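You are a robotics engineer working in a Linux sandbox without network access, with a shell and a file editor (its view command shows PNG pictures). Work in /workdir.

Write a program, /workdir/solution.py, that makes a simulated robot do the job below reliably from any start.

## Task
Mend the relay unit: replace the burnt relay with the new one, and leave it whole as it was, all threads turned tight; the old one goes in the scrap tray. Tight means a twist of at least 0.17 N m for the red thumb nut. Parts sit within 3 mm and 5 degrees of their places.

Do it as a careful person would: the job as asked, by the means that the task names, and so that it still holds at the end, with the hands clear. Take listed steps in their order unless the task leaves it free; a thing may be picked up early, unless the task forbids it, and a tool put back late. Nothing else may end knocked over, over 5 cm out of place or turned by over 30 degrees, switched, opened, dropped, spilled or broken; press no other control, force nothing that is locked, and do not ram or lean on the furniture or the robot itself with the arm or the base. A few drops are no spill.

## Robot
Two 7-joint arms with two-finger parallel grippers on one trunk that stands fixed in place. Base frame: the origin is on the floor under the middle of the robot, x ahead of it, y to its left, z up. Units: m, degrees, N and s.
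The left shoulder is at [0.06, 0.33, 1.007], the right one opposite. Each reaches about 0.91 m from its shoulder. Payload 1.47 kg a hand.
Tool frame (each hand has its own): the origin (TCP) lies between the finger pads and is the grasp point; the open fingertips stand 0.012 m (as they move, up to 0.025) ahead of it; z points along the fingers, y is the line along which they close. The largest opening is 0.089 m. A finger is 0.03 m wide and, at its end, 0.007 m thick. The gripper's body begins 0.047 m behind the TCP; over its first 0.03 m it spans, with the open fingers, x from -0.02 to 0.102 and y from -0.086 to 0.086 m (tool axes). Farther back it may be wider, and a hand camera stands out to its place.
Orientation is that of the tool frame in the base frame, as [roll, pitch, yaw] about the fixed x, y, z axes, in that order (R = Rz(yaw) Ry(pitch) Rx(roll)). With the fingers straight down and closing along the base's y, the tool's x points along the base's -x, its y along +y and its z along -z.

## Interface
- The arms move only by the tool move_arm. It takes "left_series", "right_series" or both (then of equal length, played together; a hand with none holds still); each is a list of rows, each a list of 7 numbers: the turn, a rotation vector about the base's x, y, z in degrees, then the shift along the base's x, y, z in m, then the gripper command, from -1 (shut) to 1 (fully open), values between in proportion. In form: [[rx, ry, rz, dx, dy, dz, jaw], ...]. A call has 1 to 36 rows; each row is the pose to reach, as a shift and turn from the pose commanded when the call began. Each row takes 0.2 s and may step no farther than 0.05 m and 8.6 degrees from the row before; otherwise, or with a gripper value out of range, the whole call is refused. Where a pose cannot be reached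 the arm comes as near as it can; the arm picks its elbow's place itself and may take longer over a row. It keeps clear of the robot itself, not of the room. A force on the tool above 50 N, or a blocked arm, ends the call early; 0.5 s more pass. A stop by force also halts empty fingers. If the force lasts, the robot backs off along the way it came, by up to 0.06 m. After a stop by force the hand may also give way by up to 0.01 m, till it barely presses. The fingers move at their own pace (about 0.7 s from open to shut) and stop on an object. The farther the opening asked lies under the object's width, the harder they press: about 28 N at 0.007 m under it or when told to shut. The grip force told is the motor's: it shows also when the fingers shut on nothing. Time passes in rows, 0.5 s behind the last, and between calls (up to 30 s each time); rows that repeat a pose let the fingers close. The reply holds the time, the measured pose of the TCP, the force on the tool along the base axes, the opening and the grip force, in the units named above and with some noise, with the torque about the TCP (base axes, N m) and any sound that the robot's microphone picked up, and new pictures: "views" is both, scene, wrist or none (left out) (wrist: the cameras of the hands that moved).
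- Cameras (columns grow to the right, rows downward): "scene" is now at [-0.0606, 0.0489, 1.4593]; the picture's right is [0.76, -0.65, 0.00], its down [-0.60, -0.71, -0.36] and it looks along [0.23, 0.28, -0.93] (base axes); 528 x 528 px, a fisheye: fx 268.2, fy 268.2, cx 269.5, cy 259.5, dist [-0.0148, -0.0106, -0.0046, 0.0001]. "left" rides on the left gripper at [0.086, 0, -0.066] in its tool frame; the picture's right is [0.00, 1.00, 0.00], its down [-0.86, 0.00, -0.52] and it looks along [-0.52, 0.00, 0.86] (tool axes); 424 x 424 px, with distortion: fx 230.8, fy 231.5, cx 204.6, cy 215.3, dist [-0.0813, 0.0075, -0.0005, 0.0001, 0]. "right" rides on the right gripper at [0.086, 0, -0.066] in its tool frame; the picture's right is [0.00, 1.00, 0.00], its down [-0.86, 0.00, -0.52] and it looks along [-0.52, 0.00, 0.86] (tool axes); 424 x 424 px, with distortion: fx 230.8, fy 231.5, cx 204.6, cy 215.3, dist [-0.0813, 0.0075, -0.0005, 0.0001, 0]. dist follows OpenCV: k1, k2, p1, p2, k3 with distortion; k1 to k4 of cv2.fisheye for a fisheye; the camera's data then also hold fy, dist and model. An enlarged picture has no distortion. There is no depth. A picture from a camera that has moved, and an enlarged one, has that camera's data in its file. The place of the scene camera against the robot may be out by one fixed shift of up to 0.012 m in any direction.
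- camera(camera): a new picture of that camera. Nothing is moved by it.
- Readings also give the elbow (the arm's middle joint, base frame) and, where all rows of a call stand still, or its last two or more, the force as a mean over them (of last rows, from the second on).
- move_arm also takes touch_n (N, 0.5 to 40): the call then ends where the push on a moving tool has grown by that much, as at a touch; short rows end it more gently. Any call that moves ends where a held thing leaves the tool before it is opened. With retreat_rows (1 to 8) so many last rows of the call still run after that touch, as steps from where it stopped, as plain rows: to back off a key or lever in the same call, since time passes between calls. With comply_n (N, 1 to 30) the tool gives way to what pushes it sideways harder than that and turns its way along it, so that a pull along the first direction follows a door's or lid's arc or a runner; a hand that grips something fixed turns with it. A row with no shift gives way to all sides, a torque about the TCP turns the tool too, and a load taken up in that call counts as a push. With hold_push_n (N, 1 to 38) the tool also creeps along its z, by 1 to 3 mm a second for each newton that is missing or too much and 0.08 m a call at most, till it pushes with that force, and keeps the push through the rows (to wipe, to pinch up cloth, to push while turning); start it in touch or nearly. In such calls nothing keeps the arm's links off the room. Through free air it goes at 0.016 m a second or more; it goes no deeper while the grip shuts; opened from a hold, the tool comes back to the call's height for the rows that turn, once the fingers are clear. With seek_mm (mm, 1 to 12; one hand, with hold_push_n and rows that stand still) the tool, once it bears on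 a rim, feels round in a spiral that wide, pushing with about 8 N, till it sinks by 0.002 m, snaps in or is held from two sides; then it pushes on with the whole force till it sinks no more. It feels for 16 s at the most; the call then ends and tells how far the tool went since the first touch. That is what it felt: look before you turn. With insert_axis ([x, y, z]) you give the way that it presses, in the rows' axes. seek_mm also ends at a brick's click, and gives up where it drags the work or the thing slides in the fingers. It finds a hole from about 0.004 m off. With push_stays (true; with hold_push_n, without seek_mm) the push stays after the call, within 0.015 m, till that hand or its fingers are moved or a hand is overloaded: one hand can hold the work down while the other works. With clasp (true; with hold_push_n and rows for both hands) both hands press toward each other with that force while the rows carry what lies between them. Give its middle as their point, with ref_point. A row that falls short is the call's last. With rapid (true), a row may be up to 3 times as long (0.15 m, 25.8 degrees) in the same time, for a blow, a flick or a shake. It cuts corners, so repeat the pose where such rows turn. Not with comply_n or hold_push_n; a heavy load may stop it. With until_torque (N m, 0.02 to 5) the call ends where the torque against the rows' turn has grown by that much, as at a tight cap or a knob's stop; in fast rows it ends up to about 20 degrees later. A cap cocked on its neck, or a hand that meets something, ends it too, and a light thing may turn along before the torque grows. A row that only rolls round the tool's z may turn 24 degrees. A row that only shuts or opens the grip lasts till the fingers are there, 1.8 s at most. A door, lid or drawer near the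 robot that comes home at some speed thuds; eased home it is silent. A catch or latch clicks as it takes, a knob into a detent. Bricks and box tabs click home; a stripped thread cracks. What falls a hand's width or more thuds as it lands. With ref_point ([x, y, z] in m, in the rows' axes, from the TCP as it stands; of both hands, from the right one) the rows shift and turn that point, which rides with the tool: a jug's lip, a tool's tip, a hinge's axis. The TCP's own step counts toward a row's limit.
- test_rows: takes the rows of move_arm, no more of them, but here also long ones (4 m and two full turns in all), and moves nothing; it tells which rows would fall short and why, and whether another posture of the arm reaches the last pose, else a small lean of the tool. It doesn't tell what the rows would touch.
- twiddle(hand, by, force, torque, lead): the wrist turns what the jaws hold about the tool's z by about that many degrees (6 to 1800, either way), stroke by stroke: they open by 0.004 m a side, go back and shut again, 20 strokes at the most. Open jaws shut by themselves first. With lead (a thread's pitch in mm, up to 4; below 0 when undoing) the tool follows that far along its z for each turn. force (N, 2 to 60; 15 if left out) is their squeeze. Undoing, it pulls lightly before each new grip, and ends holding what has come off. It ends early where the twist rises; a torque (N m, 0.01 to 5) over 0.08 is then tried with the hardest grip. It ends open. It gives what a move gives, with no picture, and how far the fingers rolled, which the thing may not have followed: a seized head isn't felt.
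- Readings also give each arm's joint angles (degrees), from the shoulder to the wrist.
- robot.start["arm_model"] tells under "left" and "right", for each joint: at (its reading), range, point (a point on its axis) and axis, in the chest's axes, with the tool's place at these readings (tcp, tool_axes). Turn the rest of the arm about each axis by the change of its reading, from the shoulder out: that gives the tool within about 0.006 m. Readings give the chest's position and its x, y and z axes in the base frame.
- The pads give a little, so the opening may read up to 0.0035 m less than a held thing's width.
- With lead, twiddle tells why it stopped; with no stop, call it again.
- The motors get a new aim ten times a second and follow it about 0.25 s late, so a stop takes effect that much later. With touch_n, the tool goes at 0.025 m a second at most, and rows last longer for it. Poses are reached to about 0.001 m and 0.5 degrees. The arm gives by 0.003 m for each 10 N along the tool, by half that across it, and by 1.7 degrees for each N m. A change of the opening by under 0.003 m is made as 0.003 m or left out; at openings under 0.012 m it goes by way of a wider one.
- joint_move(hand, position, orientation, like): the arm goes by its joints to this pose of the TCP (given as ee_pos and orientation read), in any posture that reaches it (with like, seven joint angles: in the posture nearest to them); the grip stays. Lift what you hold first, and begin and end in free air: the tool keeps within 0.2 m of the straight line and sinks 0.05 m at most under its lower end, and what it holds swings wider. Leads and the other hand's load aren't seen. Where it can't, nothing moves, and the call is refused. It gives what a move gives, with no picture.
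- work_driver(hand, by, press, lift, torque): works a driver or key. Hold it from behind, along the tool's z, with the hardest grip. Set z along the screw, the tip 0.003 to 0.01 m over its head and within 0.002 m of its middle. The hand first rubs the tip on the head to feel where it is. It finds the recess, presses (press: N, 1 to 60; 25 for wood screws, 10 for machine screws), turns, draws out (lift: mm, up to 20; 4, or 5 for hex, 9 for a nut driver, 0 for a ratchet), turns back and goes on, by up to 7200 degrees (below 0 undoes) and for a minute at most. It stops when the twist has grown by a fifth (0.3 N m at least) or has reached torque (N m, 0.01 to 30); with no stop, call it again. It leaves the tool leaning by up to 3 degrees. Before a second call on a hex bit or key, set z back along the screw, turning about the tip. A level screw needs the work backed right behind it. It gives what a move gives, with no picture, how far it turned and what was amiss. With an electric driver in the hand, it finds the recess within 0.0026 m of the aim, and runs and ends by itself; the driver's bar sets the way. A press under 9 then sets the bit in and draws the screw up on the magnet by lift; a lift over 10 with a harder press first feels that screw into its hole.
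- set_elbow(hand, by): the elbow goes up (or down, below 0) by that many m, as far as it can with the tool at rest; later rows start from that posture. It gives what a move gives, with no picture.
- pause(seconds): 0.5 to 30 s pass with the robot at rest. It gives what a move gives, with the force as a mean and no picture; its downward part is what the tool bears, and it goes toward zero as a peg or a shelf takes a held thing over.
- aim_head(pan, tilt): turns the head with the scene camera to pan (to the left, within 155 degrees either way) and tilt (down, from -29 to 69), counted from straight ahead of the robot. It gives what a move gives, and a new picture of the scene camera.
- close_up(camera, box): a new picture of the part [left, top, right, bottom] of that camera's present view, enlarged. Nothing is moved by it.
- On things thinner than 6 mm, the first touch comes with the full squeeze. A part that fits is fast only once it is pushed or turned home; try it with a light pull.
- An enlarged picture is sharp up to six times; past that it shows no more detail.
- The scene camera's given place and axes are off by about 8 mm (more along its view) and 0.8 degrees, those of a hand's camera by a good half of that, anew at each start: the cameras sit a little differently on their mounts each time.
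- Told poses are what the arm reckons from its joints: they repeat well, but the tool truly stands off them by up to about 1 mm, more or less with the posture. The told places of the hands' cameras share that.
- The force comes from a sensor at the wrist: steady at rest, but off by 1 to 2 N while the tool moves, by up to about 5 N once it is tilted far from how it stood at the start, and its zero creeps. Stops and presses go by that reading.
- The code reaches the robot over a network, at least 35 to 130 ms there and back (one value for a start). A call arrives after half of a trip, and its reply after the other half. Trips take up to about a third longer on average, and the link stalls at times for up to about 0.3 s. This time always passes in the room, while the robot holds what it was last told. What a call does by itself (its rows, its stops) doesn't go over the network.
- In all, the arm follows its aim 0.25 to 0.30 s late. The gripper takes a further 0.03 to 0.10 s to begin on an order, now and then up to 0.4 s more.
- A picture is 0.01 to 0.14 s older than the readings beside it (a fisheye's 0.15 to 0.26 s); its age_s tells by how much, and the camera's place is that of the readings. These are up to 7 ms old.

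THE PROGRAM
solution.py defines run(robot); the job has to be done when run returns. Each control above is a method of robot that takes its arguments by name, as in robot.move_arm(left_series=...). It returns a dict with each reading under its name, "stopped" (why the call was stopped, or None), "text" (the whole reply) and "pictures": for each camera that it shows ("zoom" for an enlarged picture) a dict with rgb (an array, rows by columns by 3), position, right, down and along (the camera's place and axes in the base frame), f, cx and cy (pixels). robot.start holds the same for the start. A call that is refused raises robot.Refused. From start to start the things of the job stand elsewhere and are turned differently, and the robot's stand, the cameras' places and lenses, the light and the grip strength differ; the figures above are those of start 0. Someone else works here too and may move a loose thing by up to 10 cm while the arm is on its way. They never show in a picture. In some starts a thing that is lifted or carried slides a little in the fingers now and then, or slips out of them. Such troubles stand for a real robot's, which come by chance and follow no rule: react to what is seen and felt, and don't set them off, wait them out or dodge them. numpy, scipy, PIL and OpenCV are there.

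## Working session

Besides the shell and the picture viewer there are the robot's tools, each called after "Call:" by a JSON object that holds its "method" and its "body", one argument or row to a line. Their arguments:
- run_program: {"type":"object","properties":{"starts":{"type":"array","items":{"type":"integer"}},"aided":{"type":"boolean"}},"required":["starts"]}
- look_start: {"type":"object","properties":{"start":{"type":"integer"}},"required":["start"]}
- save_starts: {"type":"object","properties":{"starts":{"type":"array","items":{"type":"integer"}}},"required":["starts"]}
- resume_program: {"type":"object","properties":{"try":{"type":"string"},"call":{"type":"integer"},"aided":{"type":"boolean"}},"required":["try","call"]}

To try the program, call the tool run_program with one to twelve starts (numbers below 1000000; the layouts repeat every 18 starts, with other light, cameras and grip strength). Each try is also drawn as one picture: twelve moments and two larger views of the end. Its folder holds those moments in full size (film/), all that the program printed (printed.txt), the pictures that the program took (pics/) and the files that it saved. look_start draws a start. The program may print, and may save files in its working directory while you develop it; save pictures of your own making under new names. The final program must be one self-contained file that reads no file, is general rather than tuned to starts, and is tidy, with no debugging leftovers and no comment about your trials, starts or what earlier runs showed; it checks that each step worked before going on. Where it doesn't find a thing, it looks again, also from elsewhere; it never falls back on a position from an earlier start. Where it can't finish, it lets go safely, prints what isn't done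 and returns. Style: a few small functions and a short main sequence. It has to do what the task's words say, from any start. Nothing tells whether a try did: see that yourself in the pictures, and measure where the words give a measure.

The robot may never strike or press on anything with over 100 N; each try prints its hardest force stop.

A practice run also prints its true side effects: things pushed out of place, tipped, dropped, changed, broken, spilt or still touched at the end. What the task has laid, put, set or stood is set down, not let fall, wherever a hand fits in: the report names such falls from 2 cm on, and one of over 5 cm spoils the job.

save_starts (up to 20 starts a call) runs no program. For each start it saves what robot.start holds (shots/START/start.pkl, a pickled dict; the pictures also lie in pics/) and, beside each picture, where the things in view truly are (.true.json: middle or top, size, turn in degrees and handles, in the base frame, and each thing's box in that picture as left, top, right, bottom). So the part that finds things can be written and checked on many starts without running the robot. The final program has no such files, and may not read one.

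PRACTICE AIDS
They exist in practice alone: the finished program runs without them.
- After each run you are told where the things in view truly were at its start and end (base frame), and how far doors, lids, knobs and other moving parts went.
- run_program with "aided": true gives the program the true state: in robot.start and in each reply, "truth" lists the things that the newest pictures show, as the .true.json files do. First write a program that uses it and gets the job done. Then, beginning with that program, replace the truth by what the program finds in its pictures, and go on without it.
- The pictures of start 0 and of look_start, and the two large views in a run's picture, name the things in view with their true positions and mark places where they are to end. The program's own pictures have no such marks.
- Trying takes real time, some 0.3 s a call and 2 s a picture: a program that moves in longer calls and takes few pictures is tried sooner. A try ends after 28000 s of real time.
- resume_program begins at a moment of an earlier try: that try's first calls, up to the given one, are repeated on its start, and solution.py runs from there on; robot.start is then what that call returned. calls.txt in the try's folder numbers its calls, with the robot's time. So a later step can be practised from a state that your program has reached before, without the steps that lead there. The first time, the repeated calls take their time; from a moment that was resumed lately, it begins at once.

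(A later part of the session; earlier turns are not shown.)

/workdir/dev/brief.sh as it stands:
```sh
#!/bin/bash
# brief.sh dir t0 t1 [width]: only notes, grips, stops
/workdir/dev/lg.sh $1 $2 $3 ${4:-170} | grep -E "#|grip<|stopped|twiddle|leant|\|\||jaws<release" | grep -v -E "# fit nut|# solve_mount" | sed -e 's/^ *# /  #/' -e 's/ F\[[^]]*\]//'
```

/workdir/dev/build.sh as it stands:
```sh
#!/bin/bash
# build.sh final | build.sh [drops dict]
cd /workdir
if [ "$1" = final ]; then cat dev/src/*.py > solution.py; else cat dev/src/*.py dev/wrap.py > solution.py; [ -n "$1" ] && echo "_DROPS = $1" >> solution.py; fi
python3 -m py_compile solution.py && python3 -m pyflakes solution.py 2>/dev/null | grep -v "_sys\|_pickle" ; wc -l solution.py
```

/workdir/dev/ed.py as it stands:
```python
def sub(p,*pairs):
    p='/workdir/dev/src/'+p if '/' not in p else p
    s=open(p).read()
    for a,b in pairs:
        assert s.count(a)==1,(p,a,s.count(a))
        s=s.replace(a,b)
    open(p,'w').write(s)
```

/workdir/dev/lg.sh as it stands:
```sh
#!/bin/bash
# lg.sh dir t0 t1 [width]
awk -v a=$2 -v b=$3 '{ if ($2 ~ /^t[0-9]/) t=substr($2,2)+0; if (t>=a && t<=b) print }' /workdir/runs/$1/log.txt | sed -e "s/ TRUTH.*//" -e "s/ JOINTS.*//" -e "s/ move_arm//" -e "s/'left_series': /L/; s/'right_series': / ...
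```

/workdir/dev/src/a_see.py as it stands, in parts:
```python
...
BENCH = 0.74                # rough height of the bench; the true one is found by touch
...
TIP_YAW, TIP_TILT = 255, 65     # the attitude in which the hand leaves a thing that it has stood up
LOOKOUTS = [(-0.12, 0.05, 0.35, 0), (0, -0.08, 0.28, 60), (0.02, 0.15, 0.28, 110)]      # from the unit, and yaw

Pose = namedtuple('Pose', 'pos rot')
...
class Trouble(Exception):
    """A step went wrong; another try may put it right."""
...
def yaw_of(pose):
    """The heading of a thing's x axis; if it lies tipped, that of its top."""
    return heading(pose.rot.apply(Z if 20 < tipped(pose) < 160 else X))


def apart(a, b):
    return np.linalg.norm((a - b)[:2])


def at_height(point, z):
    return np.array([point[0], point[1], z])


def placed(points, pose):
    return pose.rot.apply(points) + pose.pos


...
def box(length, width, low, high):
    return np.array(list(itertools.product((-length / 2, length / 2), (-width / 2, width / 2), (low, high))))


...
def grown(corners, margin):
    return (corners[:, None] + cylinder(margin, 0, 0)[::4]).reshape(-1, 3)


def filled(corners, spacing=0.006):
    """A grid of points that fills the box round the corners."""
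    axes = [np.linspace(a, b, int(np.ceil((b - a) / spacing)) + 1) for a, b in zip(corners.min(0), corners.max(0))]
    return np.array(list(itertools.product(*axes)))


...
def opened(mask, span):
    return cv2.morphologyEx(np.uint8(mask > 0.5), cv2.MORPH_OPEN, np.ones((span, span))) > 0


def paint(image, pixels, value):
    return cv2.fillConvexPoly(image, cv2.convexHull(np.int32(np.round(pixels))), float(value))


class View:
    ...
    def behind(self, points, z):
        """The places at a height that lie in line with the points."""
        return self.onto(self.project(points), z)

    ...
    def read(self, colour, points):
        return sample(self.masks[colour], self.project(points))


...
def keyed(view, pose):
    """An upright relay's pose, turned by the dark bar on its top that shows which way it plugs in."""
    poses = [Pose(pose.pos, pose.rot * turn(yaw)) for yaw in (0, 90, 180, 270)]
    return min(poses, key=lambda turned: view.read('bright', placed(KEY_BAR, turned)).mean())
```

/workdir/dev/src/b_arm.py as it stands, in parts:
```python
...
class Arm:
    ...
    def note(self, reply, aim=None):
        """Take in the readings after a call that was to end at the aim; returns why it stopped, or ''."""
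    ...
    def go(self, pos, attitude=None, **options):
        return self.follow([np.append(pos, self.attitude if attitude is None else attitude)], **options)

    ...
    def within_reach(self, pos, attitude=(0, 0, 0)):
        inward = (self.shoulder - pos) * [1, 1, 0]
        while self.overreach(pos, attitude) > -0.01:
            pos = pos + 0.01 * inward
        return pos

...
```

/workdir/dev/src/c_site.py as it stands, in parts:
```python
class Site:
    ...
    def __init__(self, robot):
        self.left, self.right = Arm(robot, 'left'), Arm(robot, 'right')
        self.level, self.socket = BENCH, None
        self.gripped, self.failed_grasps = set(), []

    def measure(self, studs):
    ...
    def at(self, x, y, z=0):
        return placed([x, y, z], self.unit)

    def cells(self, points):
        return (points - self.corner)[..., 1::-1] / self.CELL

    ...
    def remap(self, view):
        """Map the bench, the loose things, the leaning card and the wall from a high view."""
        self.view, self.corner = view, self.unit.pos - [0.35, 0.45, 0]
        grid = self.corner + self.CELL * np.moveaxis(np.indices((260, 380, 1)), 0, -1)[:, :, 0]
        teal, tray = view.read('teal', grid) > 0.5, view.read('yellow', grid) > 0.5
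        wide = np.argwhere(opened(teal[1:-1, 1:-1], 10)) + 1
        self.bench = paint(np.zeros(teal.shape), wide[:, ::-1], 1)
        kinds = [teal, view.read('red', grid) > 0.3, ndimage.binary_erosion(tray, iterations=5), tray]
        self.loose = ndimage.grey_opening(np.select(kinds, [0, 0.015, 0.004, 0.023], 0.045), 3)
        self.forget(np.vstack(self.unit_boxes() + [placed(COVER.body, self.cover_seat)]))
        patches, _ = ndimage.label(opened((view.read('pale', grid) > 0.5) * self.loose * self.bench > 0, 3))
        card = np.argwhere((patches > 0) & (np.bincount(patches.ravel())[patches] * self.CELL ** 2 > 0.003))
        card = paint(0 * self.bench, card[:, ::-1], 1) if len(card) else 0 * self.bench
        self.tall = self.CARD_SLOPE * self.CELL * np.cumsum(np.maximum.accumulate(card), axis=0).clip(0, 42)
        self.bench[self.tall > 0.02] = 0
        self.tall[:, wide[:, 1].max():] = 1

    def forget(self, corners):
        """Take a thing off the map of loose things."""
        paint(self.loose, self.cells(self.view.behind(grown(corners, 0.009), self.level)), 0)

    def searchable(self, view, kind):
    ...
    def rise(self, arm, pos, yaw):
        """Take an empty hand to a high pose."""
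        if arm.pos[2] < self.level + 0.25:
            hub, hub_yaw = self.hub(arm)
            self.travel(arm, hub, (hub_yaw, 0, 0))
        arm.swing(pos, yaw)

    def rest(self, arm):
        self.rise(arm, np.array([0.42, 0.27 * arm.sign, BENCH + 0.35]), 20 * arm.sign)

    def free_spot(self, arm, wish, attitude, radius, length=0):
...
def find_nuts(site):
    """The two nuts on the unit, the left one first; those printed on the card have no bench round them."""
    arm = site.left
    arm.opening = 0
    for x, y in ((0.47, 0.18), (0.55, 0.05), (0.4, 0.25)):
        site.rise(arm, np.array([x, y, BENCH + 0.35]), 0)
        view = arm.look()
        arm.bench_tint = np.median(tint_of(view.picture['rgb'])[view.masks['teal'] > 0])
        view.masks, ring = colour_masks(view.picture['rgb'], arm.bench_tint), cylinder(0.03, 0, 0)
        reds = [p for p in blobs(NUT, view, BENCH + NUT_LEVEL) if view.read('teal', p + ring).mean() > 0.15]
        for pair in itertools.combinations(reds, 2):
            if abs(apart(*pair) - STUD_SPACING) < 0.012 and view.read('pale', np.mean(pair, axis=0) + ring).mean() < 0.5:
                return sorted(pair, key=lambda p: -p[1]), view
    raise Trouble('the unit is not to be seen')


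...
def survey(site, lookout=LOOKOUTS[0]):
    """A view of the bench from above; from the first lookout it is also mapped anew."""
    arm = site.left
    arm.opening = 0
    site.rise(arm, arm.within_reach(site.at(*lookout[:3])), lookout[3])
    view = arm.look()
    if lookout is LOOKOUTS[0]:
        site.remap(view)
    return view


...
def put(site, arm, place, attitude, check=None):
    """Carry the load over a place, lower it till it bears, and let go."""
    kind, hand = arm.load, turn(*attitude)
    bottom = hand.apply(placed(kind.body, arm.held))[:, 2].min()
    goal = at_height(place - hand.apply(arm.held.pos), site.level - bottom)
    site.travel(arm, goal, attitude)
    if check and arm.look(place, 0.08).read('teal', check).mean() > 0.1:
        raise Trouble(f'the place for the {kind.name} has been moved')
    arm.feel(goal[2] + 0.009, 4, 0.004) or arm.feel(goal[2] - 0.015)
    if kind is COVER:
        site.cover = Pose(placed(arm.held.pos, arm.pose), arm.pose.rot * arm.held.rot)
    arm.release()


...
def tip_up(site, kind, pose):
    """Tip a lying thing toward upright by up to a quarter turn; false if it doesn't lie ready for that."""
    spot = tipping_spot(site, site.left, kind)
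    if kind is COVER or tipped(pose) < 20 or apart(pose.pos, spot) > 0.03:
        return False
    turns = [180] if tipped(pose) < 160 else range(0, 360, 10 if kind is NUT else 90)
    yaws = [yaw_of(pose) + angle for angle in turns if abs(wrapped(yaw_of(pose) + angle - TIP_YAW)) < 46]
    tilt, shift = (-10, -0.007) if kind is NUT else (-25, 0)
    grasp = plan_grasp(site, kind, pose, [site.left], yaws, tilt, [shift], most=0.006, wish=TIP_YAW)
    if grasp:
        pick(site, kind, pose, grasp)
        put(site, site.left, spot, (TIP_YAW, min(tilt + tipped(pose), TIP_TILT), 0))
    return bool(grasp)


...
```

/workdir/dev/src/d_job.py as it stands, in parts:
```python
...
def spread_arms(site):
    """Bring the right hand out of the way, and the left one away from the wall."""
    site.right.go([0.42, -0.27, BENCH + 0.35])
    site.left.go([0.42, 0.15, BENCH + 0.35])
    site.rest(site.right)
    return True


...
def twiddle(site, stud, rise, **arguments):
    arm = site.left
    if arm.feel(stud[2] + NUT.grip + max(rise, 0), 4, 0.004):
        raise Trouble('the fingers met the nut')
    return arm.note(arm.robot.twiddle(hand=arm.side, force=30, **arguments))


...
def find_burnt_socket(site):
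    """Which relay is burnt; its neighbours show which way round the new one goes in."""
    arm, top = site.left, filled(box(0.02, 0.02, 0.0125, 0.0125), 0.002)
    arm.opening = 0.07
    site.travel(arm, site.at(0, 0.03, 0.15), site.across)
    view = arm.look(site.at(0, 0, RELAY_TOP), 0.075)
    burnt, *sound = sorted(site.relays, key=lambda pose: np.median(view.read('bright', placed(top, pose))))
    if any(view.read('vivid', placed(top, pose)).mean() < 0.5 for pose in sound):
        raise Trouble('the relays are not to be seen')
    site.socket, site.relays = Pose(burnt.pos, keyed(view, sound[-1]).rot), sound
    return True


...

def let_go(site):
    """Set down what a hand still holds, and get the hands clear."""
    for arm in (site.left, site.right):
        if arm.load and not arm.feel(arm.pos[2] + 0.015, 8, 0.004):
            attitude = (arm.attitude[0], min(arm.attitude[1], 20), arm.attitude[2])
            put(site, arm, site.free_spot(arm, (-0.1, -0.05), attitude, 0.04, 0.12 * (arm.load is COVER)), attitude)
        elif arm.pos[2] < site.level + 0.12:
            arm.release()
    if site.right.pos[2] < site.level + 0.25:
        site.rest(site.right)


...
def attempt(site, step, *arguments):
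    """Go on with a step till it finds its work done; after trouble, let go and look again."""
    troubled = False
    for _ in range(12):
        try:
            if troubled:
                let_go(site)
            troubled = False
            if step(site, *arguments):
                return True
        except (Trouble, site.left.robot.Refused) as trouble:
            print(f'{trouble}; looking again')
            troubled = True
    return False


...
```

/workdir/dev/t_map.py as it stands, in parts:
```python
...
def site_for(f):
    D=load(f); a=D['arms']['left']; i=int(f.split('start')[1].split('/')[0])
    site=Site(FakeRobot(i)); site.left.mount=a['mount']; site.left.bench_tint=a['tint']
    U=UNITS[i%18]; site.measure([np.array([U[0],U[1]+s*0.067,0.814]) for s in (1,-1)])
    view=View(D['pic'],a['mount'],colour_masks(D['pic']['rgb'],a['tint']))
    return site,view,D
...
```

```bash
cd /workdir/dev; python3 - <<'E'
from ed import sub
sub('c_site.py',
('''        wide = np.argwhere(opened(teal[1:-1, 1:-1], 10)) + 1
        self.bench = paint(np.zeros(teal.shape), wide[:, ::-1], 1)
''','''        patches, _ = ndimage.label(opened(teal, 10))
        wide = np.argwhere(patches == np.bincount(patches.ravel())[1:].argmax() + 1)
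        self.bench = paint(np.zeros(teal.shape), wide[:, ::-1], 1)
'''),
('''self.loose = ndimage.grey_opening(np.select(kinds, [0, 0.015, 0.004, 0.023], 0.045), 3)''','''self.loose = np.select(kinds, [0, 0.015, 0.004, 0.023], 0.045)'''),
('''        """Take a thing off the map of loose things."""
        paint(self.loose, self.cells(self.view.behind(grown(corners, 0.009), self.level)), 0)
''','''        """Take a thing off the map of loose things, and with it any slivers."""
        paint(self.loose, self.cells(self.view.behind(grown(corners, 0.011), self.level)), 0)
        self.loose = ndimage.grey_opening(self.loose, 3)
'''),
('''        self.rise(arm, np.array([0.42, 0.27 * arm.sign, BENCH + 0.35]), 20 * arm.sign)
''','''        place = (0.42, -0.27) if arm is self.right else (0.54, self.unit.pos[1] + 0.16)
        self.rise(arm, at_height(place, BENCH + 0.35), 20 * arm.sign)
'''),
('''((0.47, 0.18), (0.55, 0.05), (0.4, 0.25))''','''((0.49, 0.15), (0.55, 0.05), (0.53, 0.25))'''),
('''    site.rise(arm, arm.within_reach(site.at(*lookout[:3])), lookout[3])
''','''    site.rise(arm, arm.within_reach(np.maximum(site.at(*lookout[:3]), [NEAREST_HIGH, 0, 0])), lookout[3])
'''),
('''    if check and arm''','''    if check is not None and arm'''),
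('''apart(pose.pos, spot) > 0.03:''','''apart(pose.pos, spot) > 0.08:'''))
sub('a_see.py',
('''LOOKOUTS =''','''NEAREST_HIGH = 0.48         # a high left hand nearer than this brings the elbow back toward the wall
LOOKOUTS ='''))
sub('d_job.py',
('''site.left.go([0.42, 0.15, BENCH + 0.35])''','''site.left.go([NEAREST_HIGH, 0.15, BENCH + 0.35])'''),
('''    if any(view.read('vivid', placed(top, pose)).mean() < 0.5 for pose in sound):
        raise Trouble('the relays are not to be seen')
    site.socket, site.relays = Pose(burnt.pos, keyed(view, sound[-1]).rot), sound
''','''    if view.read('sooty', placed(top, burnt)).mean() < 0.3 or view.read('orange', placed(top, sound[0])).mean() < 0.3:
        raise Trouble('the relays are not to be seen')
    site.socket, site.relays = Pose(burnt.pos, keyed(view, sound[0]).rot), sound
'''),
('''    return arm.note(arm.robot.twiddle(hand=arm.side, force=30, **arguments))
''','''    for _ in range(4):
        stopped = arm.note(arm.robot.twiddle(hand=arm.side, force=30, **arguments))
        if stopped:
            return stopped
    return ''
'''),
('''    let_go(site)
    site.rest(site.left)
''','''    let_go(site)
    if site.left.pos[2] < site.level + 0.25:
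        site.rest(site.left)
'''))
E
cd ..; grep -h -E "twiddle \{" runs/009_start11/log.txt runs/006_start0/log.txt | sed -e 's/JOINTS.*//' | cut -c100-420; cat > dev/t_x.py <<'E'
from t_map import *
top=filled(box(0.02, 0.02, 0.0125, 0.0125), 0.002)
for f in sorted(glob.glob('runs/00[6-9]*/*find_burnt_socket.pkl'))[::3]:
    site,view,D=site_for(f)
    rs=sorted(site.relays, key=lambda pose: np.median(view.read('bright', placed(top, pose))))
    print(f[5:20],[(round(r.pos[1]-site.unit.pos[1],3),round(float(np.median(view.read('bright', placed(top, r)))),2),round(float(view.read('sooty',placed(top,r)).mean()),2),round(float(view.read('orange',placed(top,r)).mean()),2),round(yaw_of(keyed(view,r)))) for r in rs])
E
python3 dev/t_x.py | sed 's/np.float64//g'
```

```text
8374] [-4, -1, 0] gap 0.038 F[-0.2, 0.5, 0.4] || fingers rolled: -1000.0 | strokes: 6 
8404] [-5, 0, 0] gap 0.0372 F[-0.3, 0.2, 0.1] || fingers rolled: -1000.0 | strokes: 6 
.8456] [-5, 0, 0] gap 0.0244 F[0.0, 0.3, 0.0] || fingers rolled: -280.0 | strokes: 2 | stopped: it has come off its thread and is still held 
.838] [-15, 0, 0] gap 0.038 F[0.0, 0.3, 0.2] || fingers rolled: -990.0 | strokes: 6 
.8401] [-15, -1, 1] gap 0.0372 F[-0.2, 0.2, -0.1] || fingers rolled: -990.0 | strokes: 6 
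.8463] [-15, 0, 0] gap 0.0248 F[-0.3, -0.1, -0.2] || fingers rolled: -270.0 | strokes: 2 | stopped: it has come off its thread and is still held 
009_start11/020 [((0.0), 0.19, 0.74, 0.71, 180), ((0.042), 0.65, 0.05, 0.94, 90), ((-0.042), 0.99, 0.01, 0.75, 90)]
009_start15/027 [((0.0), 0.11, 0.82, 0.83, 0), ((0.042), 0.4, 0.06, 0.93, 90), ((-0.042), 0.72, 0.01, 0.81, 90)]
009_start15/028 [((0.0), 0.13, 0.82, 0.79, 0), ((0.042), 0.45, 0.04, 0.93, 90), ((-0.042), 0.81, 0.01, 0.81, 90)]
009_start15/028 [((0.0), 0.13, 0.82, 0.79, 0), ((0.042), 0.45, 0.03, 0.93, 90), ((-0.042), 0.8, 0.01, 0.81, 90)]
009_start15/029 [((0.0), 0.11, 0.82, 0.82, 0), ((0.042), 0.38, 0.08, 0.93, 90), ((-0.042), 0.69, 0.01, 0.81, 90)]
009_start3/0380 [((0.0), 0.2, 0.7, 0.6, 90), ((0.042), 0.61, 0.07, 0.91, 90), ((-0.042), 0.96, 0.04, 0.67, 90)]
009_start3/0386 [((0.0), 0.17, 0.74, 0.61, 90), ((0.042), 0.54, 0.07, 0.91, 90), ((-0.042), 0.85, 0.05, 0.68, 90)]
009_start3/0392 [((0.0), 0.18, 0.74, 0.6, 90), ((0.042), 0.58, 0.07, 0.91, 90), ((-0.042), 0.9, 0.05, 0.68, 90)]
009_start3/0398 [((0.0), 0.19, 0.75, 0.61, 90), ((0.042), 0.58, 0.07, 0.91, 90), ((-0.042), 0.9, 0.05, 0.68, 90)]
009_start5/0607 [((0.0), 0.16, 0.86, 0.69, 180), ((0.042), 0.45, 0.01, 0.94, 90), ((-0.042), 0.85, 0.01, 0.74, 90)]
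009_start5/0613 [((0.0), 0.15, 0.86, 0.71, 180), ((0.042), 0.43, 0.01, 0.94, 90), ((-0.042), 0.81, 0.01, 0.74, 90)]
009_start5/0619 [((0.0), 0.17, 0.86, 0.69, 180), ((0.042), 0.47, 0.0, 0.94, 90), ((-0.042), 0.88, 0.01, 0.74, 90)]
009_start5/0625 [((0.0), 0.15, 0.86, 0.71, 180), ((0.042), 0.42, 0.02, 0.94, 90), ((-0.042), 0.79, 0.01, 0.74, 90)]grep: runs/006_start0/log.txt: No such file or directory
```

```bash
cd /workdir/dev; python3 - <<'E'
from ed import sub
sub('c_site.py',('''        self.gripped, self.failed_grasps = set(), []
''','''        self.gripped, self.failed_grasps, self.troubles = set(), [], 0
'''))
sub('d_job.py',('''site.at(0, 0.03, 0.15), site.across)''','''site.at(0, 0.03 - 0.02 * (site.troubles % 3), 0.15), site.across)'''),
('''    troubled = False
    for _ in range(12):''','''    troubled, site.troubles = False, 0
    for _ in range(12):'''),
('''            troubled = True
''','''            troubled, site.troubles = True, site.troubles + 1
'''))
E
./build.sh
```

```text
1146 solution.py
```

Call:
{"method": "run_program", "body": {
  "starts": [3,9,15,5,8,11],
  "aided": true
}}

```text
start 3: the program ran to its end; ended at 1278 s after 352 calls; force stops 0; side effects: none; picture: runs/010_start3/film.png
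truly, at the start (base frame, m): clear relay cover middle [0.6, 0.15, 0.783], turned -90.0 degrees; relay middle [0.6, 0.192, 0.782], turned -90.0 degrees; relay middle [0.472, 0.165, 0.754], turned 90.0 degrees; relay middle [0.6, 0.108, 0.782], turned -90.0 degrees; red thumb nut middle [0.6, 0.217, 0.814], turned -90.0 degrees; red thumb nut middle [0.6, 0.083, 0.814], turned -90.0 degrees; burnt relay middle [0.6, 0.15, 0.782], turned -90.0 degrees; switcher scrap top [0.541, 0.373, 0.744], turned -72.0 degrees; scrap tray middle [0.541, 0.373, 0.751], turned -72.0 degrees; relay unit leaflet middle [0.816, 0.139, 0.873], turned -80.0 degrees; wing nut middle [0.702, -0.27, 0.784], turned -90.0 degrees
truly, at the end (base frame, m): clear relay cover middle [0.6, 0.15, 0.783], turned -90.0 degrees; relay middle [0.6, 0.192, 0.782], turned -90.0 degrees; relay middle [0.6, 0.15, 0.782], turned -90.0 degrees; relay middle [0.6, 0.108, 0.782], turned -90.0 degrees; red thumb nut middle [0.6, 0.217, 0.814], turned -82.0 degrees; red thumb nut middle [0.6, 0.083, 0.814], turned -152.0 degrees; burnt relay middle [0.542, 0.374, 0.762], turned -90.0 degrees; switcher scrap top [0.541, 0.373, 0.744], turned -72.0 degrees; scrap tray middle [0.541, 0.373, 0.751], turned -72.0 degrees; relay unit leaflet middle [0.816, 0.139, 0.873], turned -80.0 degrees; wing nut middle [0.702, -0.27, 0.784], turned -90.0 degrees; steel parts dish middle [0.72, -0.27, 0.781], turned -90.0 degrees; nut middle [0.738, -0.25, 0.778], turned -80.0 degrees; nut middle [0.74, -0.29, 0.778], turned -50.0 degrees
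t1271.2 The relay unit is mended.
t1278.1 calls 351 cpu 15 elbow y 0.38

start 9: the program ran to its end; ended at 1850 s after 860 calls; force stops 0; side effects: none; picture: runs/010_start9/film.png
truly, at the start (base frame, m): clear relay cover middle [0.65, 0.1, 0.783], turned -90.0 degrees; relay middle [0.65, 0.142, 0.782], turned -90.0 degrees; relay middle [0.696, -0.029, 0.754], turned -169.0 degrees; relay middle [0.65, 0.058, 0.782], turned -90.0 degrees; red thumb nut middle [0.65, 0.167, 0.814], turned -90.0 degrees; red thumb nut middle [0.65, 0.033, 0.814], turned -90.0 degrees; burnt relay middle [0.65, 0.1, 0.782], turned -90.0 degrees; switcher scrap top [0.658, 0.286, 0.744], turned -165.0 degrees; scrap tray middle [0.658, 0.286, 0.751], turned -165.0 degrees; wing nut middle [0.752, -0.32, 0.784], turned -90.0 degrees
truly, at the end (base frame, m): clear relay cover middle [0.651, 0.099, 0.784], turned -90.0 degrees; relay middle [0.65, 0.142, 0.782], turned -90.0 degrees; relay middle [0.65, 0.1, 0.782], turned -90.0 degrees; relay middle [0.65, 0.058, 0.782], turned -90.0 degrees; red thumb nut middle [0.65, 0.167, 0.819], turned -159.0 degrees; red thumb nut middle [0.647, 0.127, 0.814], turned -86.0 degrees; burnt relay middle [0.656, 0.287, 0.762], turned -90.0 degrees; switcher scrap top [0.658, 0.287, 0.744], turned -166.0 degrees; scrap tray middle [0.658, 0.287, 0.751], turned -166.0 degrees
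truly, parts that move: top left desk drawer slides from 0 (shut) to 330 (open) mm: 0 at the start, 0 to 0 on the way, 0 at the end
t934.5 the nut does not go onto its stud; looking again
t1008.8 the nut does not go onto its stud; looking again
t1068.6 the nut does not go onto its stud; looking again
t1209.2 the nut is no longer where it was; looking again
t1274.2 the nut is no longer where it was; looking again
t1338.8 the nut is no longer where it was; looking again
t1403.1 the fingers met something over the nut; looking again
t1635.6 the fingers missed the nut; looking again
t1843.9 Not done: tighten the left nut; tighten the right nut; see that the burnt relay is still in the tray
t1849.7 calls 859 cpu 65 elbow y 0.3288

start 15: the program ran to its end; ended at 1232 s after 505 calls; force stops 0; side effects: none; picture: runs/010_start15/film.png
truly, at the start (base frame, m): clear relay cover middle [0.65, 0.2, 0.783], turned -90.0 degrees; relay middle [0.65, 0.242, 0.782], turned -90.0 degrees; relay middle [0.517, 0.296, 0.754], turned -112.0 degrees; relay middle [0.65, 0.158, 0.782], turned -90.0 degrees; red thumb nut middle [0.65, 0.267, 0.814], turned -90.0 degrees; red thumb nut middle [0.65, 0.133, 0.814], turned -90.0 degrees; burnt relay middle [0.65, 0.2, 0.782], turned -90.0 degrees; switcher scrap top [0.702, 0.439, 0.744], turned -97.0 degrees; wing nut middle [0.752, -0.22, 0.784], turned -90.0 degrees
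truly, at the end (base frame, m): clear relay cover middle [0.65, 0.2, 0.784], turned -90.0 degrees; relay middle [0.65, 0.242, 0.782], turned -90.0 degrees; relay middle [0.65, 0.2, 0.782], turned -90.0 degrees; relay middle [0.65, 0.158, 0.782], turned -90.0 degrees; red thumb nut middle [0.679, 0.559, 0.747], turned -5.0 degrees; red thumb nut middle [0.648, 0.228, 0.819], turned 164.0 degrees; burnt relay middle [0.703, 0.44, 0.762], turned -90.0 degrees; switcher scrap top [0.702, 0.439, 0.744], turned -97.0 degrees; scrap tray middle [0.702, 0.439, 0.751], turned -97.0 degrees
t74.4 the new relay slipped out of the fingers; looking again
t973.4 the fingers met something over the nut; looking again
t1027.4 the nut slipped out of the fingers; looking again
t1052.3 the way is blocked; looking again
t1077.3 the way is blocked; looking again
t1102.4 the way is blocked; looking again
t1127.6 the way is blocked; looking again
t1152.7 the way is blocked; looking again
t1177.8 the way is blocked; looking again
t1202.6 the way is blocked; looking again
t1227.7 the way is blocked; looking again
t1227.7 Not done: tighten the left nut; tighten the right nut; see that the burnt relay is still in the tray
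t1232.3 calls 504 cpu 23 elbow y 0.3778

start 5: the program ran to its end; ended at 1547 s after 597 calls; force stops 0; side effects: none; picture: runs/010_start5/film.png
truly, at the start (base frame, m): clear relay cover middle [0.55, 0.1, 0.783], turned -90.0 degrees; relay middle [0.55, 0.142, 0.782], turned -90.0 degrees; relay middle [0.533, -0.056, 0.754], turned 43.0 degrees; relay middle [0.55, 0.058, 0.782], turned -90.0 degrees; red thumb nut middle [0.55, 0.167, 0.814], turned -90.0 degrees; red thumb nut middle [0.55, 0.033, 0.814], turned -90.0 degrees; burnt relay middle [0.55, 0.1, 0.782], turned -90.0 degrees; switcher scrap top [0.39, 0.091, 0.744], turned -15.0 degrees; scrap tray middle [0.39, 0.091, 0.751], turned -15.0 degrees; relay unit leaflet middle [0.788, 0.179, 0.873], turned -84.0 degrees; wing nut middle [0.652, -0.32, 0.784], turned -90.0 degrees; nut middle [0.688, -0.3, 0.778], turned -80.0 degrees; steel parts dish middle [0.67, -0.32, 0.781], turned -90.0 degrees
truly, at the end (base frame, m): clear relay cover middle [0.43, -0.084, 0.764], turned -88.0 degrees; relay middle [0.55, 0.142, 0.782], turned -90.0 degrees; relay middle [0.55, 0.1, 0.782], turned -90.0 degrees; relay middle [0.55, 0.058, 0.782], turned -90.0 degrees; red thumb nut middle [0.48, 0.23, 0.747], turned -44.0 degrees; red thumb nut middle [0.489, -0.019, 0.747], turned -65.0 degrees; burnt relay middle [0.392, 0.091, 0.762], turned -90.0 degrees; switcher scrap top [0.39, 0.091, 0.744], turned -15.0 degrees; relay unit leaflet middle [0.788, 0.179, 0.873], turned -84.0 degrees; wing nut middle [0.652, -0.32, 0.784], turned -90.0 degrees; steel parts dish middle [0.67, -0.32, 0.781], turned -90.0 degrees; scrap tray middle [0.39, 0.091, 0.751], turned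 -15.0 degrees; nut middle [0.688, -0.3, 0.778], turned -80.0 degrees; nut middle [0.69, -0.34, 0.778], turned -50.0 degrees
truly, parts that move: top left desk drawer slides from 0 (shut) to 330 (open) mm: 0 at the start, 0 to 0 on the way, 0 at the end
t922.8 the cover is no longer where it was; looking again
t984.6 the cover is no longer where it was; looking again
t1046.2 the cover is no longer where it was; looking again
t1107.9 the cover is no longer where it was; looking again
t1169.1 the cover is no longer where it was; looking again
t1230.5 the cover is no longer where it was; looking again
t1292.3 the cover is no longer where it was; looking again
t1353.7 the cover is no longer where it was; looking again
t1416.0 the cover is no longer where it was; looking again
t1477.8 the cover is no longer where it was; looking again
t1539.2 the cover is no longer where it was; looking again
t1539.2 Not done: put the cover on; tighten the left nut; tighten the right nut; see that the burnt relay is still in the tray
t1547.1 calls 596 cpu 19 elbow y 0.3579

start 8: the program ran to its end; ended at 1392 s after 422 calls; force stops 0; side effects: none; picture: runs/010_start8/film.png
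truly, at the start (base frame, m): clear relay cover middle [0.6, 0.1, 0.783], turned -90.0 degrees; relay middle [0.6, 0.142, 0.782], turned -90.0 degrees; relay middle [0.754, -0.109, 0.754], turned -71.0 degrees; relay middle [0.6, 0.058, 0.782], turned -90.0 degrees; red thumb nut middle [0.6, 0.167, 0.814], turned -90.0 degrees; red thumb nut middle [0.6, 0.033, 0.814], turned -90.0 degrees; burnt relay middle [0.6, 0.1, 0.782], turned -90.0 degrees; switcher scrap top [0.578, 0.278, 0.744], turned -115.0 degrees; scrap tray middle [0.578, 0.278, 0.751], turned -115.0 degrees
truly, at the end (base frame, m): clear relay cover middle [0.601, 0.099, 0.783], turned -90.0 degrees; relay middle [0.6, 0.142, 0.782], turned -90.0 degrees; relay middle [0.6, 0.1, 0.782], turned -90.0 degrees; relay middle [0.6, 0.058, 0.782], turned -90.0 degrees; red thumb nut middle [0.6, 0.167, 0.814], turned 172.0 degrees; red thumb nut middle [0.6, 0.033, 0.814], turned 145.0 degrees; burnt relay middle [0.58, 0.278, 0.762], turned -90.0 degrees; switcher scrap top [0.578, 0.278, 0.744], turned -115.0 degrees; scrap tray middle [0.578, 0.278, 0.751], turned -115.0 degrees; relay unit leaflet middle [0.835, 0.23, 0.873], turned -85.0 degrees; wing nut middle [0.702, -0.32, 0.784], turned -90.0 degrees; steel parts dish middle [0.72, -0.32, 0.781], turned -90.0 degrees; nut middle [0.738, -0.3, 0.778], turned -80.0 degrees
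truly, parts that move: feet drawer slides from 0 (shut) to 125 (open) mm: 0 at the start, 0 to 0 on the way, 0 at the end; nuts drawer slides from 0 (shut) to 125 (open) mm: 0 at the start, 0 to 0 on the way, 0 at the end; top left desk drawer slides from 0 (shut) to 330 (open) mm: 0 at the start, 0 to 0 on the way, 0 at the end
t68.9 the new relay is no longer where it was; looking again
t746.2 the new relay slipped out of the fingers; looking again
t1385.9 The relay unit is mended.
t1391.6 calls 421 cpu 16 elbow y 0.361

start 11: the program ran to its end; ended at 1289 s after 353 calls; force stops 0; side effects: none; picture: runs/010_start11/film.png
truly, at the start (base frame, m): clear relay cover middle [0.65, 0.2, 0.783], turned -90.0 degrees; relay middle [0.65, 0.242, 0.782], turned -90.0 degrees; relay middle [0.739, 0.189, 0.754], turned -160.0 degrees; relay middle [0.65, 0.158, 0.782], turned -90.0 degrees; red thumb nut middle [0.65, 0.267, 0.814], turned -90.0 degrees; red thumb nut middle [0.65, 0.133, 0.814], turned -90.0 degrees; burnt relay middle [0.65, 0.2, 0.782], turned -90.0 degrees; switcher scrap top [0.608, 0.428, 0.744], turned -87.0 degrees; scrap tray middle [0.608, 0.428, 0.751], turned -87.0 degrees; wing nut middle [0.752, -0.22, 0.784], turned -90.0 degrees; steel parts dish middle [0.77, -0.22, 0.781], turned -90.0 degrees; nut middle [0.788, -0.2, 0.778], turned -80.0 degrees
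truly, at the end (base frame, m): clear relay cover middle [0.65, 0.199, 0.783], turned -90.0 degrees; relay middle [0.65, 0.242, 0.782], turned -90.0 degrees; relay middle [0.65, 0.2, 0.782], turned -90.0 degrees; relay middle [0.65, 0.158, 0.782], turned -90.0 degrees; red thumb nut middle [0.65, 0.267, 0.814], turned -92.0 degrees; burnt relay middle [0.609, 0.429, 0.762], turned -90.0 degrees; switcher scrap top [0.608, 0.428, 0.744], turned -87.0 degrees; scrap tray middle [0.608, 0.428, 0.751], turned -87.0 degrees
t1282.4 The relay unit is mended.
t1289.4 calls 352 cpu 15 elbow y 0.3841
```

```bash
cd /workdir; dev/lg.sh 010_start9 830 1080 175 | grep -v -E "swing|look<survey|travel<rise|travel<inspect|look<inspect"
```

```text
      # best_pose nut -> (P([0.5681,0.2098,0.7466],yaw 167,tip 0),0.8606)
      # plan_grasp nut -> G(left,[0.0,0.0,21.5],[87.0,0.0,-0.0],0.042)
268 t847.2 travel<pick<bring<put_nut_on {L6} [0.5684,0.2095,0.8241] [87,0,0] gap 0.042 F[0.0,0.4,0.6]
269 t847.2 look<pick<bring<put_nut_on
      # fit nut -> (P([0.5681,0.2099,0.7466],yaw 167,tip 0),0.8700)
270 t848.7 travel<take<pick<bring {L4} [0.5679,0.2096,0.8016] [87,0,0] gap 0.042 F[-0.4,0.3,0.0]
271 t851.1 feel<take<pick<bring {L9,touch_n: 4} [0.5681,0.2098,0.7681] [87,0,0] gap 0.042 F[-0.3,0.3,0.2]
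272 t852.2 jaws<grip<take<pick {L1} [0.568,0.2098,0.7681] [87,0,0] gap 0.0239 F[-0.3,0.4,0.4]
273 t853.4 feel<take<pick<bring {L3,touch_n: 8} [0.5682,0.2099,0.7764] [87,0,0] gap 0.0239 F[-0.4,0.2,0.1]
274 t856.8 travel<bring<put_nut_on {L14} [0.6489,0.1666,0.8591] [120,0,0] gap 0.0239 F[-0.3,0.2,0.1]
275 t856.8 look<bring<put_nut_on
      # fit nut -> (P([0.6474,0.1684,0.8358],yaw 120,tip 0),0.8036)
276 t857.7 bring<put_nut_on {L1} [0.6504,0.1645,0.8594] [120,0,0] gap 0.0239 F[-0.4,0.2,-0.2]
      # bring nut -> 0.8419
277 t858.5 feel<seat<put_nut_on {L1,touch_n: 3} [0.6505,0.1647,0.8581] [120,0,0] gap 0.0239 F[-0.3,0.3,0.0]
278 t862.4 feel<seat<put_nut_on {L25,touch_n: 2.5} [0.6505,0.1648,0.8438] [120,0,0] gap 0.0239 F[-0.2,0.1,0.8] || stopped in row 17 touch
      # seat  -> True
279 t865.9 put_nut_on {L14,hold_push_n: 4} [0.6511,0.1636,0.8436] [15,0,0] gap 0.0239 F[0.4,0.2,4.4]
280 t867.4 jaws<release<put_nut_on {L1} [0.6507,0.1637,0.8435] [15,0,0] gap 0.0359 F[-0.4,0.5,0.2]
281 t868.3 release<put_nut_on {L2} [0.6498,0.1648,0.8753] [15,0,0] gap 0.0359 F[0.0,0.2,-0.2]
287 t880.5 travel<nut_rise<put_nut_on {L7} [0.6491,0.1665,0.8638] [75,0,0] gap 0.038 F[-0.2,0.0,0.3]
288 t880.5 look<nut_rise<put_nut_on
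      # fit nut -> (P([0.6492,0.1665,0.7906],yaw 0,tip 0),0.0575)
      # nut_rise  -> None
      # best_pose nut -> (P([0.5786,-0.0306,0.7466],yaw 98,tip 0),0.8677)
      # plan_grasp nut -> G(left,[0.0,0.0,21.5],[98.0,0.0,-0.0],0.042)
302 t902.1 travel<pick<bring<put_nut_on {L6} [0.5786,-0.0305,0.8239] [98,0,0] gap 0.0424 F[-0.3,0.0,0.2]
303 t902.1 look<pick<bring<put_nut_on
      # fit nut -> (P([0.5785,-0.0308,0.7466],yaw 98,tip 0),0.8728)
304 t904.5 travel<take<pick<bring {L5} [0.5784,-0.0302,0.7929] [98,0,0] gap 0.042 F[-0.3,0.1,0.4]
305 t906.5 feel<take<pick<bring {L7,touch_n: 4} [0.5785,-0.0306,0.7677] [98,0,0] gap 0.0424 F[-0.2,0.2,0.3]
306 t907.7 jaws<grip<take<pick {L1} [0.5784,-0.0305,0.7676] [98,0,0] gap 0.0244 F[-0.3,0.3,0.1]
307 t908.9 feel<take<pick<bring {L3,touch_n: 8} [0.5787,-0.0307,0.7765] [98,0,0] gap 0.0244 F[-0.4,0.2,0.2]
308 t913.6 travel<bring<put_nut_on {L21} [0.6492,0.1673,0.8589] [120,0,0] gap 0.0244 F[-0.3,0.2,0.1]
309 t913.6 look<bring<put_nut_on
      # fit nut -> (P([0.6474,0.1694,0.8357],yaw 120,tip 0),0.7761)
310 t914.5 bring<put_nut_on {L1} [0.6506,0.1641,0.859] [120,0,0] gap 0.0244 F[-0.4,0.3,0.1]
      # bring nut -> 0.8418
311 t915.3 feel<seat<put_nut_on {L1,touch_n: 3} [0.6505,0.164,0.8579] [120,0,0] gap 0.0244 F[-0.2,0.2,0.0]
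312 t917.3 feel<seat<put_nut_on {L25,touch_n: 2.5} [0.6514,0.1642,0.8544] [120,0,0] gap 0.0244 F[-0.3,0.4,0.9] || stopped in row 7 touch
313 t934.5 seat<put_nut_on {L5,hold_push_n: 8,seek_mm: 4} [0.6513,0.1601,0.851] [119,1,0] gap 0.0239 F[1.0,1.5,7.7] || the left tool went since the first touch: [-0.0003,-0.00
      # seat  -> False
      # PRINT the nut does not go onto its stud; looking again
314 t935.8 feel<let_go {L4,touch_n: 8} [0.6486,0.1596,0.86] [119,0,0] gap 0.0239 F[-0.5,0.3,0.0]
315 t939.4 travel<put<let_go {L15} [0.5504,0.0474,0.7944] [119,0,0] gap 0.0239 F[-0.3,0.5,-0.1]
316 t940.8 feel<put<let_go {L4,touch_n: 4} [0.5509,0.0471,0.779] [119,0,0] gap 0.0239 F[-0.2,0.1,0.1]
317 t943.9 feel<put<let_go {L25,touch_n: 2.5} [0.551,0.0472,0.7682] [119,0,0] gap 0.0239 F[-0.4,0.2,0.3] || stopped in row 13 touch
318 t944.9 jaws<release<put<let_go {L1} [0.551,0.0472,0.7682] [119,0,0] gap 0.0359 F[-0.6,0.1,0.3]
319 t946.0 release<put<let_go {L2} [0.5503,0.0473,0.803] [119,0,0] gap 0.0359 F[-0.8,0.3,0.1]
325 t956.8 travel<nut_rise<put_nut_on {L7} [0.6493,0.1668,0.8635] [75,0,0] gap 0.038 F[-0.6,0.2,0.3]
326 t956.8 look<nut_rise<put_nut_on
      # fit nut -> (P([0.6492,0.1665,0.7962],yaw 0,tip 0),0.0233)
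      # nut_rise  -> None
      # best_pose nut -> (P([0.5507,0.0444,0.7466],yaw 87,tip 0),0.8711)
      # plan_grasp nut -> G(left,[0.0,0.0,21.5],[87.0,0.0,-0.0],0.042)
340 t977.2 travel<pick<bring<put_nut_on {L6} [0.5505,0.0443,0.8222] [87,0,0] gap 0.042 F[-0.4,0.0,0.3]
341 t977.2 look<pick<bring<put_nut_on
      # fit nut -> (P([0.5508,0.044,0.7466],yaw 87,tip 0),0.8758)
342 t978.9 travel<take<pick<bring {L5} [0.5508,0.0438,0.793] [87,0,0] gap 0.042 F[-0.6,0.2,0.2]
343 t980.9 feel<take<pick<bring {L7,touch_n: 4} [0.5508,0.0436,0.7681] [87,0,0] gap 0.042 F[-0.5,0.2,0.2]
344 t982.0 jaws<grip<take<pick {L1} [0.5515,0.0439,0.768] [87,0,0] gap 0.0239 F[-0.5,0.2,0.3]
345 t983.2 feel<take<pick<bring {L3,touch_n: 8} [0.5511,0.0441,0.776] [87,0,0] gap 0.0239 F[-0.2,0.1,0.0]
346 t987.4 travel<bring<put_nut_on {L18} [0.6494,0.1664,0.8594] [120,0,0] gap 0.0239 F[-0.5,0.0,0.1]
347 t987.4 look<bring<put_nut_on
      # fit nut -> (P([0.647,0.1694,0.8358],yaw 120,tip 0),0.7745)
348 t988.2 bring<put_nut_on {L1} [0.6509,0.1632,0.8592] [120,0,0] gap 0.0239 F[-0.2,0.2,0.3]
      # bring nut -> 0.8422
349 t989.0 feel<seat<put_nut_on {L1,touch_n: 3} [0.651,0.1634,0.858] [120,0,0] gap 0.0239 F[-0.4,-0.1,0.3]
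350 t991.6 feel<seat<put_nut_on {L25,touch_n: 2.5} [0.6514,0.1629,0.8516] [120,0,0] gap 0.0239 F[-0.3,0.1,0.8] || stopped in row 10 touch
351 t1008.8 seat<put_nut_on {L5,hold_push_n: 8,seek_mm: 4} [0.6475,0.1645,0.8465] [116,0,0] gap 0.0239 F[-4.5,0.8,7.7] || the left tool went since the first touch: [-0.0046,0.
      # seat  -> False
      # PRINT the nut does not go onto its stud; looking again
352 t1010.1 feel<let_go {L4,touch_n: 8} [0.6477,0.1647,0.8566] [116,0,0] gap 0.0239 F[-0.5,0.0,0.3]
353 t1014.0 travel<put<let_go {L16} [0.5504,0.0468,0.7945] [116,0,0] gap 0.0239 F[-0.3,-0.2,0.2]
354 t1015.3 feel<put<let_go {L4,touch_n: 4} [0.5506,0.0465,0.7787] [116,0,0] gap 0.0239 F[-0.4,0.1,0.1]
355 t1018.6 feel<put<let_go {L25,touch_n: 2.5} [0.5509,0.0463,0.7679] [116,0,0] gap 0.0239 F[-0.2,-0.1,0.5] || stopped in row 14 touch
356 t1019.6 jaws<release<put<let_go {L1} [0.5509,0.0463,0.7679] [116,0,0] gap 0.0359 F[-0.3,-0.2,0.1]
357 t1020.6 release<put<let_go {L2} [0.5504,0.0466,0.8032] [116,0,0] gap 0.0359 F[-0.2,0.0,0.0]
363 t1031.3 travel<nut_rise<put_nut_on {L7} [0.6492,0.1662,0.8636] [75,0,0] gap 0.038 F[-0.3,-0.1,0.2]
364 t1031.3 look<nut_rise<put_nut_on
      # fit nut -> (P([0.6492,0.1665,0.7942],yaw 0,tip 0),0.1006)
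      # nut_rise  -> None
      # best_pose nut -> (P([0.5501,0.0469,0.7466],yaw 80,tip 0),0.8705)
      # plan_grasp nut -> G(left,[0.0,0.0,21.5],[100.0,0.0,-0.0],0.042)
378 t1051.9 travel<pick<bring<put_nut_on {L6} [0.55,0.0472,0.8227] [100,0,0] gap 0.042 F[-0.3,0.1,0.4]
379 t1051.9 look<pick<bring<put_nut_on
      # fit nut -> (P([0.5497,0.0467,0.7466],yaw 80,tip 0),0.8719)
380 t1053.6 travel<take<pick<bring {L5} [0.5496,0.0468,0.7928] [100,0,0] gap 0.042 F[-0.3,-0.1,0.1]
381 t1055.5 feel<take<pick<bring {L7,touch_n: 4} [0.5499,0.0465,0.7678] [100,0,0] gap 0.042 F[-0.2,0.0,0.2]
382 t1057.1 jaws<grip<take<pick {L1} [0.55,0.0465,0.7681] [100,0,0] gap 0.0248 F[-0.1,0.1,0.1]
383 t1058.3 feel<take<pick<bring {L3,touch_n: 8} [0.5493,0.0467,0.7761] [100,0,0] gap 0.0248 F[-0.3,-0.1,0.0]
384 t1062.6 travel<bring<put_nut_on {L18} [0.6494,0.1658,0.8585] [120,0,0] gap 0.0248 F[-0.1,-0.2,0.3]
385 t1062.6 look<bring<put_nut_on
      # fit nut -> (P([0.6474,0.1685,0.8349],yaw 120,tip 0),0.7808)
386 t1063.5 bring<put_nut_on {L1} [0.6509,0.1634,0.8595] [120,0,0] gap 0.0248 F[-0.2,-0.2,0.2]
      # bring nut -> 0.8422
387 t1064.2 feel<seat<put_nut_on {L1,touch_n: 3} [0.6512,0.1636,0.8581] [120,0,0] gap 0.0248 F[-0.2,-0.2,0.2]
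388 t1065.9 feel<seat<put_nut_on {L25,touch_n: 2.5} [0.6513,0.1642,0.8562] [120,0,0] gap 0.0248 F[-0.4,0.2,0.8] || stopped in row 5 touch
389 t1068.6 seat<put_nut_on {L5,hold_push_n: 8,seek_mm: 4} [0.6508,0.1631,0.8487] [120,0,0] gap 0.0248 F[-0.3,0.0,1.0] || the left tool went since the first touch: [-0.0011,-0
      # seat  -> False
      # PRINT the nut does not go onto its stud; looking again
390 t1070.0 feel<let_go {L4,touch_n: 8} [0.6514,0.1634,0.8635] [120,0,0] gap 0.0248 F[-0.4,-0.2,0.0]
391 t1073.8 travel<put<let_go {L16} [0.5511,0.0474,0.7937] [120,0,0] gap 0.0248 F[-0.2,-0.1,0.0]
392 t1075.1 feel<put<let_go {L4,touch_n: 4} [0.5508,0.0469,0.7791] [120,0,0] gap 0.0248 F[-0.1,-0.1,0.1]
393 t1078.4 feel<put<let_go {L25,touch_n: 2.5} [0.5511,0.0471,0.768] [120,0,0] gap 0.0248 F[-0.2,-0.3,0.6] || stopped in row 14 touch
394 t1079.4 jaws<release<put<let_go {L1} [0.551,0.0471,0.768] [120,0,0] gap 0.0367 F[-0.4,-0.2,0.3]
```

```bash
cd /workdir; dev/brief.sh 010_start15 820 1060 175; echo; dev/brief.sh 010_start3 760 1130 175
```

```text
263 t827.4 jaws<grip<take<pick {L1} [0.5807,0.3263,0.7687] [85,0,0] gap 0.0248
  #bring nut -> 0.8434
269 t837.9 feel<seat<put_nut_on {L25,touch_n: 2.5} [0.6515,0.2628,0.8447] [120,0,0] gap 0.0248 || stopped in row 18 touch
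  #seat  -> True
271 t843.1 jaws<release<put_nut_on {L1} [0.6515,0.2623,0.8444] [15,0,0] gap 0.0367
  #nut_rise  -> None
  #best_pose nut -> (P([0.5903,0.0775,0.7473],yaw 121,tip 0),0.8672)
  #plan_grasp nut -> G(left,[0.0,0.0,21.5],[81.0,0.0,-0.0],0.042)
297 t883.3 jaws<grip<take<pick {L1} [0.59,0.0767,0.7693] [81,0,0] gap 0.0241
  #bring nut -> 0.8522
303 t894.5 feel<seat<put_nut_on {L25,touch_n: 2.5} [0.6568,0.2538,0.8582] [120,0,0] gap 0.0241 || stopped in row 14 touch
304 t912.1 seat<put_nut_on {L5,hold_push_n: 8,seek_mm: 4} [0.6586,0.2574,0.8541] [120,0,0] gap 0.0241 || the left tool went since the first touch: [0.0012,0.003
  #seat  -> True
306 t916.7 jaws<release<put_nut_on {L1} [0.6568,0.2577,0.8514] [15,0,0] gap 0.036
  #nut_rise  -> None
  #best_pose nut -> (P([0.6734,0.2708,0.7523],yaw 7,tip 90),0.1457)
  #best_pose nut -> (P([0.6626,0.2626,0.8156],yaw -165,tip 27),0.8061)
  #plan_grasp nut -> G(left,[5.0,-0.0,21.5],[180.0,0.0,0.0],0.043)
340 t973.4 feel<take<pick<move_aside {L7,touch_n: 4} [0.6682,0.263,0.8477] [180,0,0] gap 0.0432 || stopped in row 7 touch
  #PRINT the fingers met something over the nut; looking again
341 t974.2 jaws<release<let_go {L1} [0.6674,0.2628,0.848] [180,0,0] gap 0.0432
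  #nut_rise  -> None
  #best_pose nut -> (P([0.6734,0.2713,0.7523],yaw 6,tip 90),0.1482)
  #best_pose nut -> (P([0.6614,0.2637,0.8168],yaw -98,tip 38),0.8362)
  #plan_grasp nut -> G(left,[0.0,0.0,26.3],[82.0,0.0,-0.0],0.042)
372 t1024.0 jaws<grip<take<pick {L1} [0.661,0.2639,0.8433] [83,0,0] gap 0.0241
374 t1027.4 travel<put<move_aside<make_ready {L15} [0.6252,0.2384,0.8662] [121,0,0] gap 0.0 || stopped in row 8: the held thing left the tool
  #PRINT the nut slipped out of the fingers; looking again
  #nut_rise  -> None
  #PRINT the way is blocked; looking again

  #best_pose cover -> (P([0.4708,0.221,0.7632],yaw 90,tip 0),0.5254)
  #plan_grasp cover -> G(left,[0.0,0.0,24.5],[90.0,0.0,-0.0],0.070)
  #fit cover -> (P([0.4706,0.221,0.7632],yaw 90,tip 0),0.5715)
235 t774.2 jaws<grip<take<pick {L1} [0.4705,0.221,0.7878] [90,0,0] gap 0.052
  #bring cover -> 0.8078
240 t787.9 feel<seat<put_cover_on {L25,touch_n: 2.5} [0.6005,0.1515,0.8079] [90,0,0] gap 0.052 || stopped in row 20 touch
  #seat  -> True
241 t788.8 jaws<release<put_cover_on {L1} [0.6005,0.1515,0.8079] [90,0,0] gap 0.0644
245 t798.4 feel<feel_top<put_cover_on {L32,touch_n: 2} [0.6004,0.1507,0.8313] [90,0,0] gap 0.0 || stopped in row 18 touch
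  #feel_top  -> 0.0671
  #nut_rise  -> None
  #best_pose nut -> (P([0.5306,0.2733,0.7467],yaw 102,tip 0),0.8585)
  #plan_grasp nut -> G(left,[0.0,0.0,21.5],[82.0,0.0,-0.0],0.042)
267 t831.6 jaws<grip<take<pick {L1} [0.5301,0.2731,0.7683] [82,0,0] gap 0.0248
  #bring nut -> 0.8420
273 t842.2 feel<seat<put_nut_on {L25,touch_n: 2.5} [0.6005,0.2172,0.8436] [120,0,0] gap 0.0248 || stopped in row 19 touch
  #seat  -> True
275 t847.2 jaws<release<put_nut_on {L1} [0.6006,0.2174,0.8398] [15,0,0] gap 0.0368
  #nut_rise  -> 0.0044
284 t862.8 feel<twiddle<put_nut_on {L7,touch_n: 4} [0.6003,0.218,0.84] [75,0,0] gap 0.038
285 t925.9 twiddle<put_nut_on twiddle {force: 30,by: 1800,lead: 0.8,torque: 0.25} [0.5999,0.2172,0.8382] [5,0,0] gap 0.0372 || fingers rolled: 970.0 | strokes: 
286 t987.3 twiddle<put_nut_on twiddle {force: 30,by: 1800,lead: 0.8,torque: 0.25} [0.5996,0.2173,0.8366] [-25,0,0] gap 0.0372 || fingers rolled: 930.0 | strokes
287 t1020.8 twiddle<put_nut_on twiddle {force: 30,by: 1800,lead: 0.8,torque: 0.25} [0.5991,0.2175,0.8367] [159,0,0] gap 0.0368 || fingers rolled: 207.0 | stroke
288 t1021.6 jaws<release<put_nut_on {L1} [0.5991,0.2175,0.8367] [159,0,0] gap 0.0368
  #nut_rise  -> -0.0002
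  #nut_rise  -> None
  #best_pose nut -> (P([0.5413,0.0313,0.7467],yaw 13,tip 0),0.8584)
  #plan_grasp nut -> G(left,[0.0,0.0,21.5],[93.0,0.0,-0.0],0.042)
312 t1058.3 jaws<grip<take<pick {L1} [0.5409,0.032,0.7685] [93,0,0] gap 0.0248
  #bring nut -> 0.8422
318 t1068.5 feel<seat<put_nut_on {L25,touch_n: 2.5} [0.6008,0.0833,0.8437] [120,0,0] gap 0.0248 || stopped in row 18 touch
  #seat  -> True
320 t1073.3 jaws<release<put_nut_on {L1} [0.6005,0.0832,0.8403] [15,0,0] gap 0.0368
  #nut_rise  -> 0.0044
329 t1089.0 feel<twiddle<put_nut_on {L7,touch_n: 4} [0.6006,0.0838,0.8399] [75,0,0] gap 0.038
```

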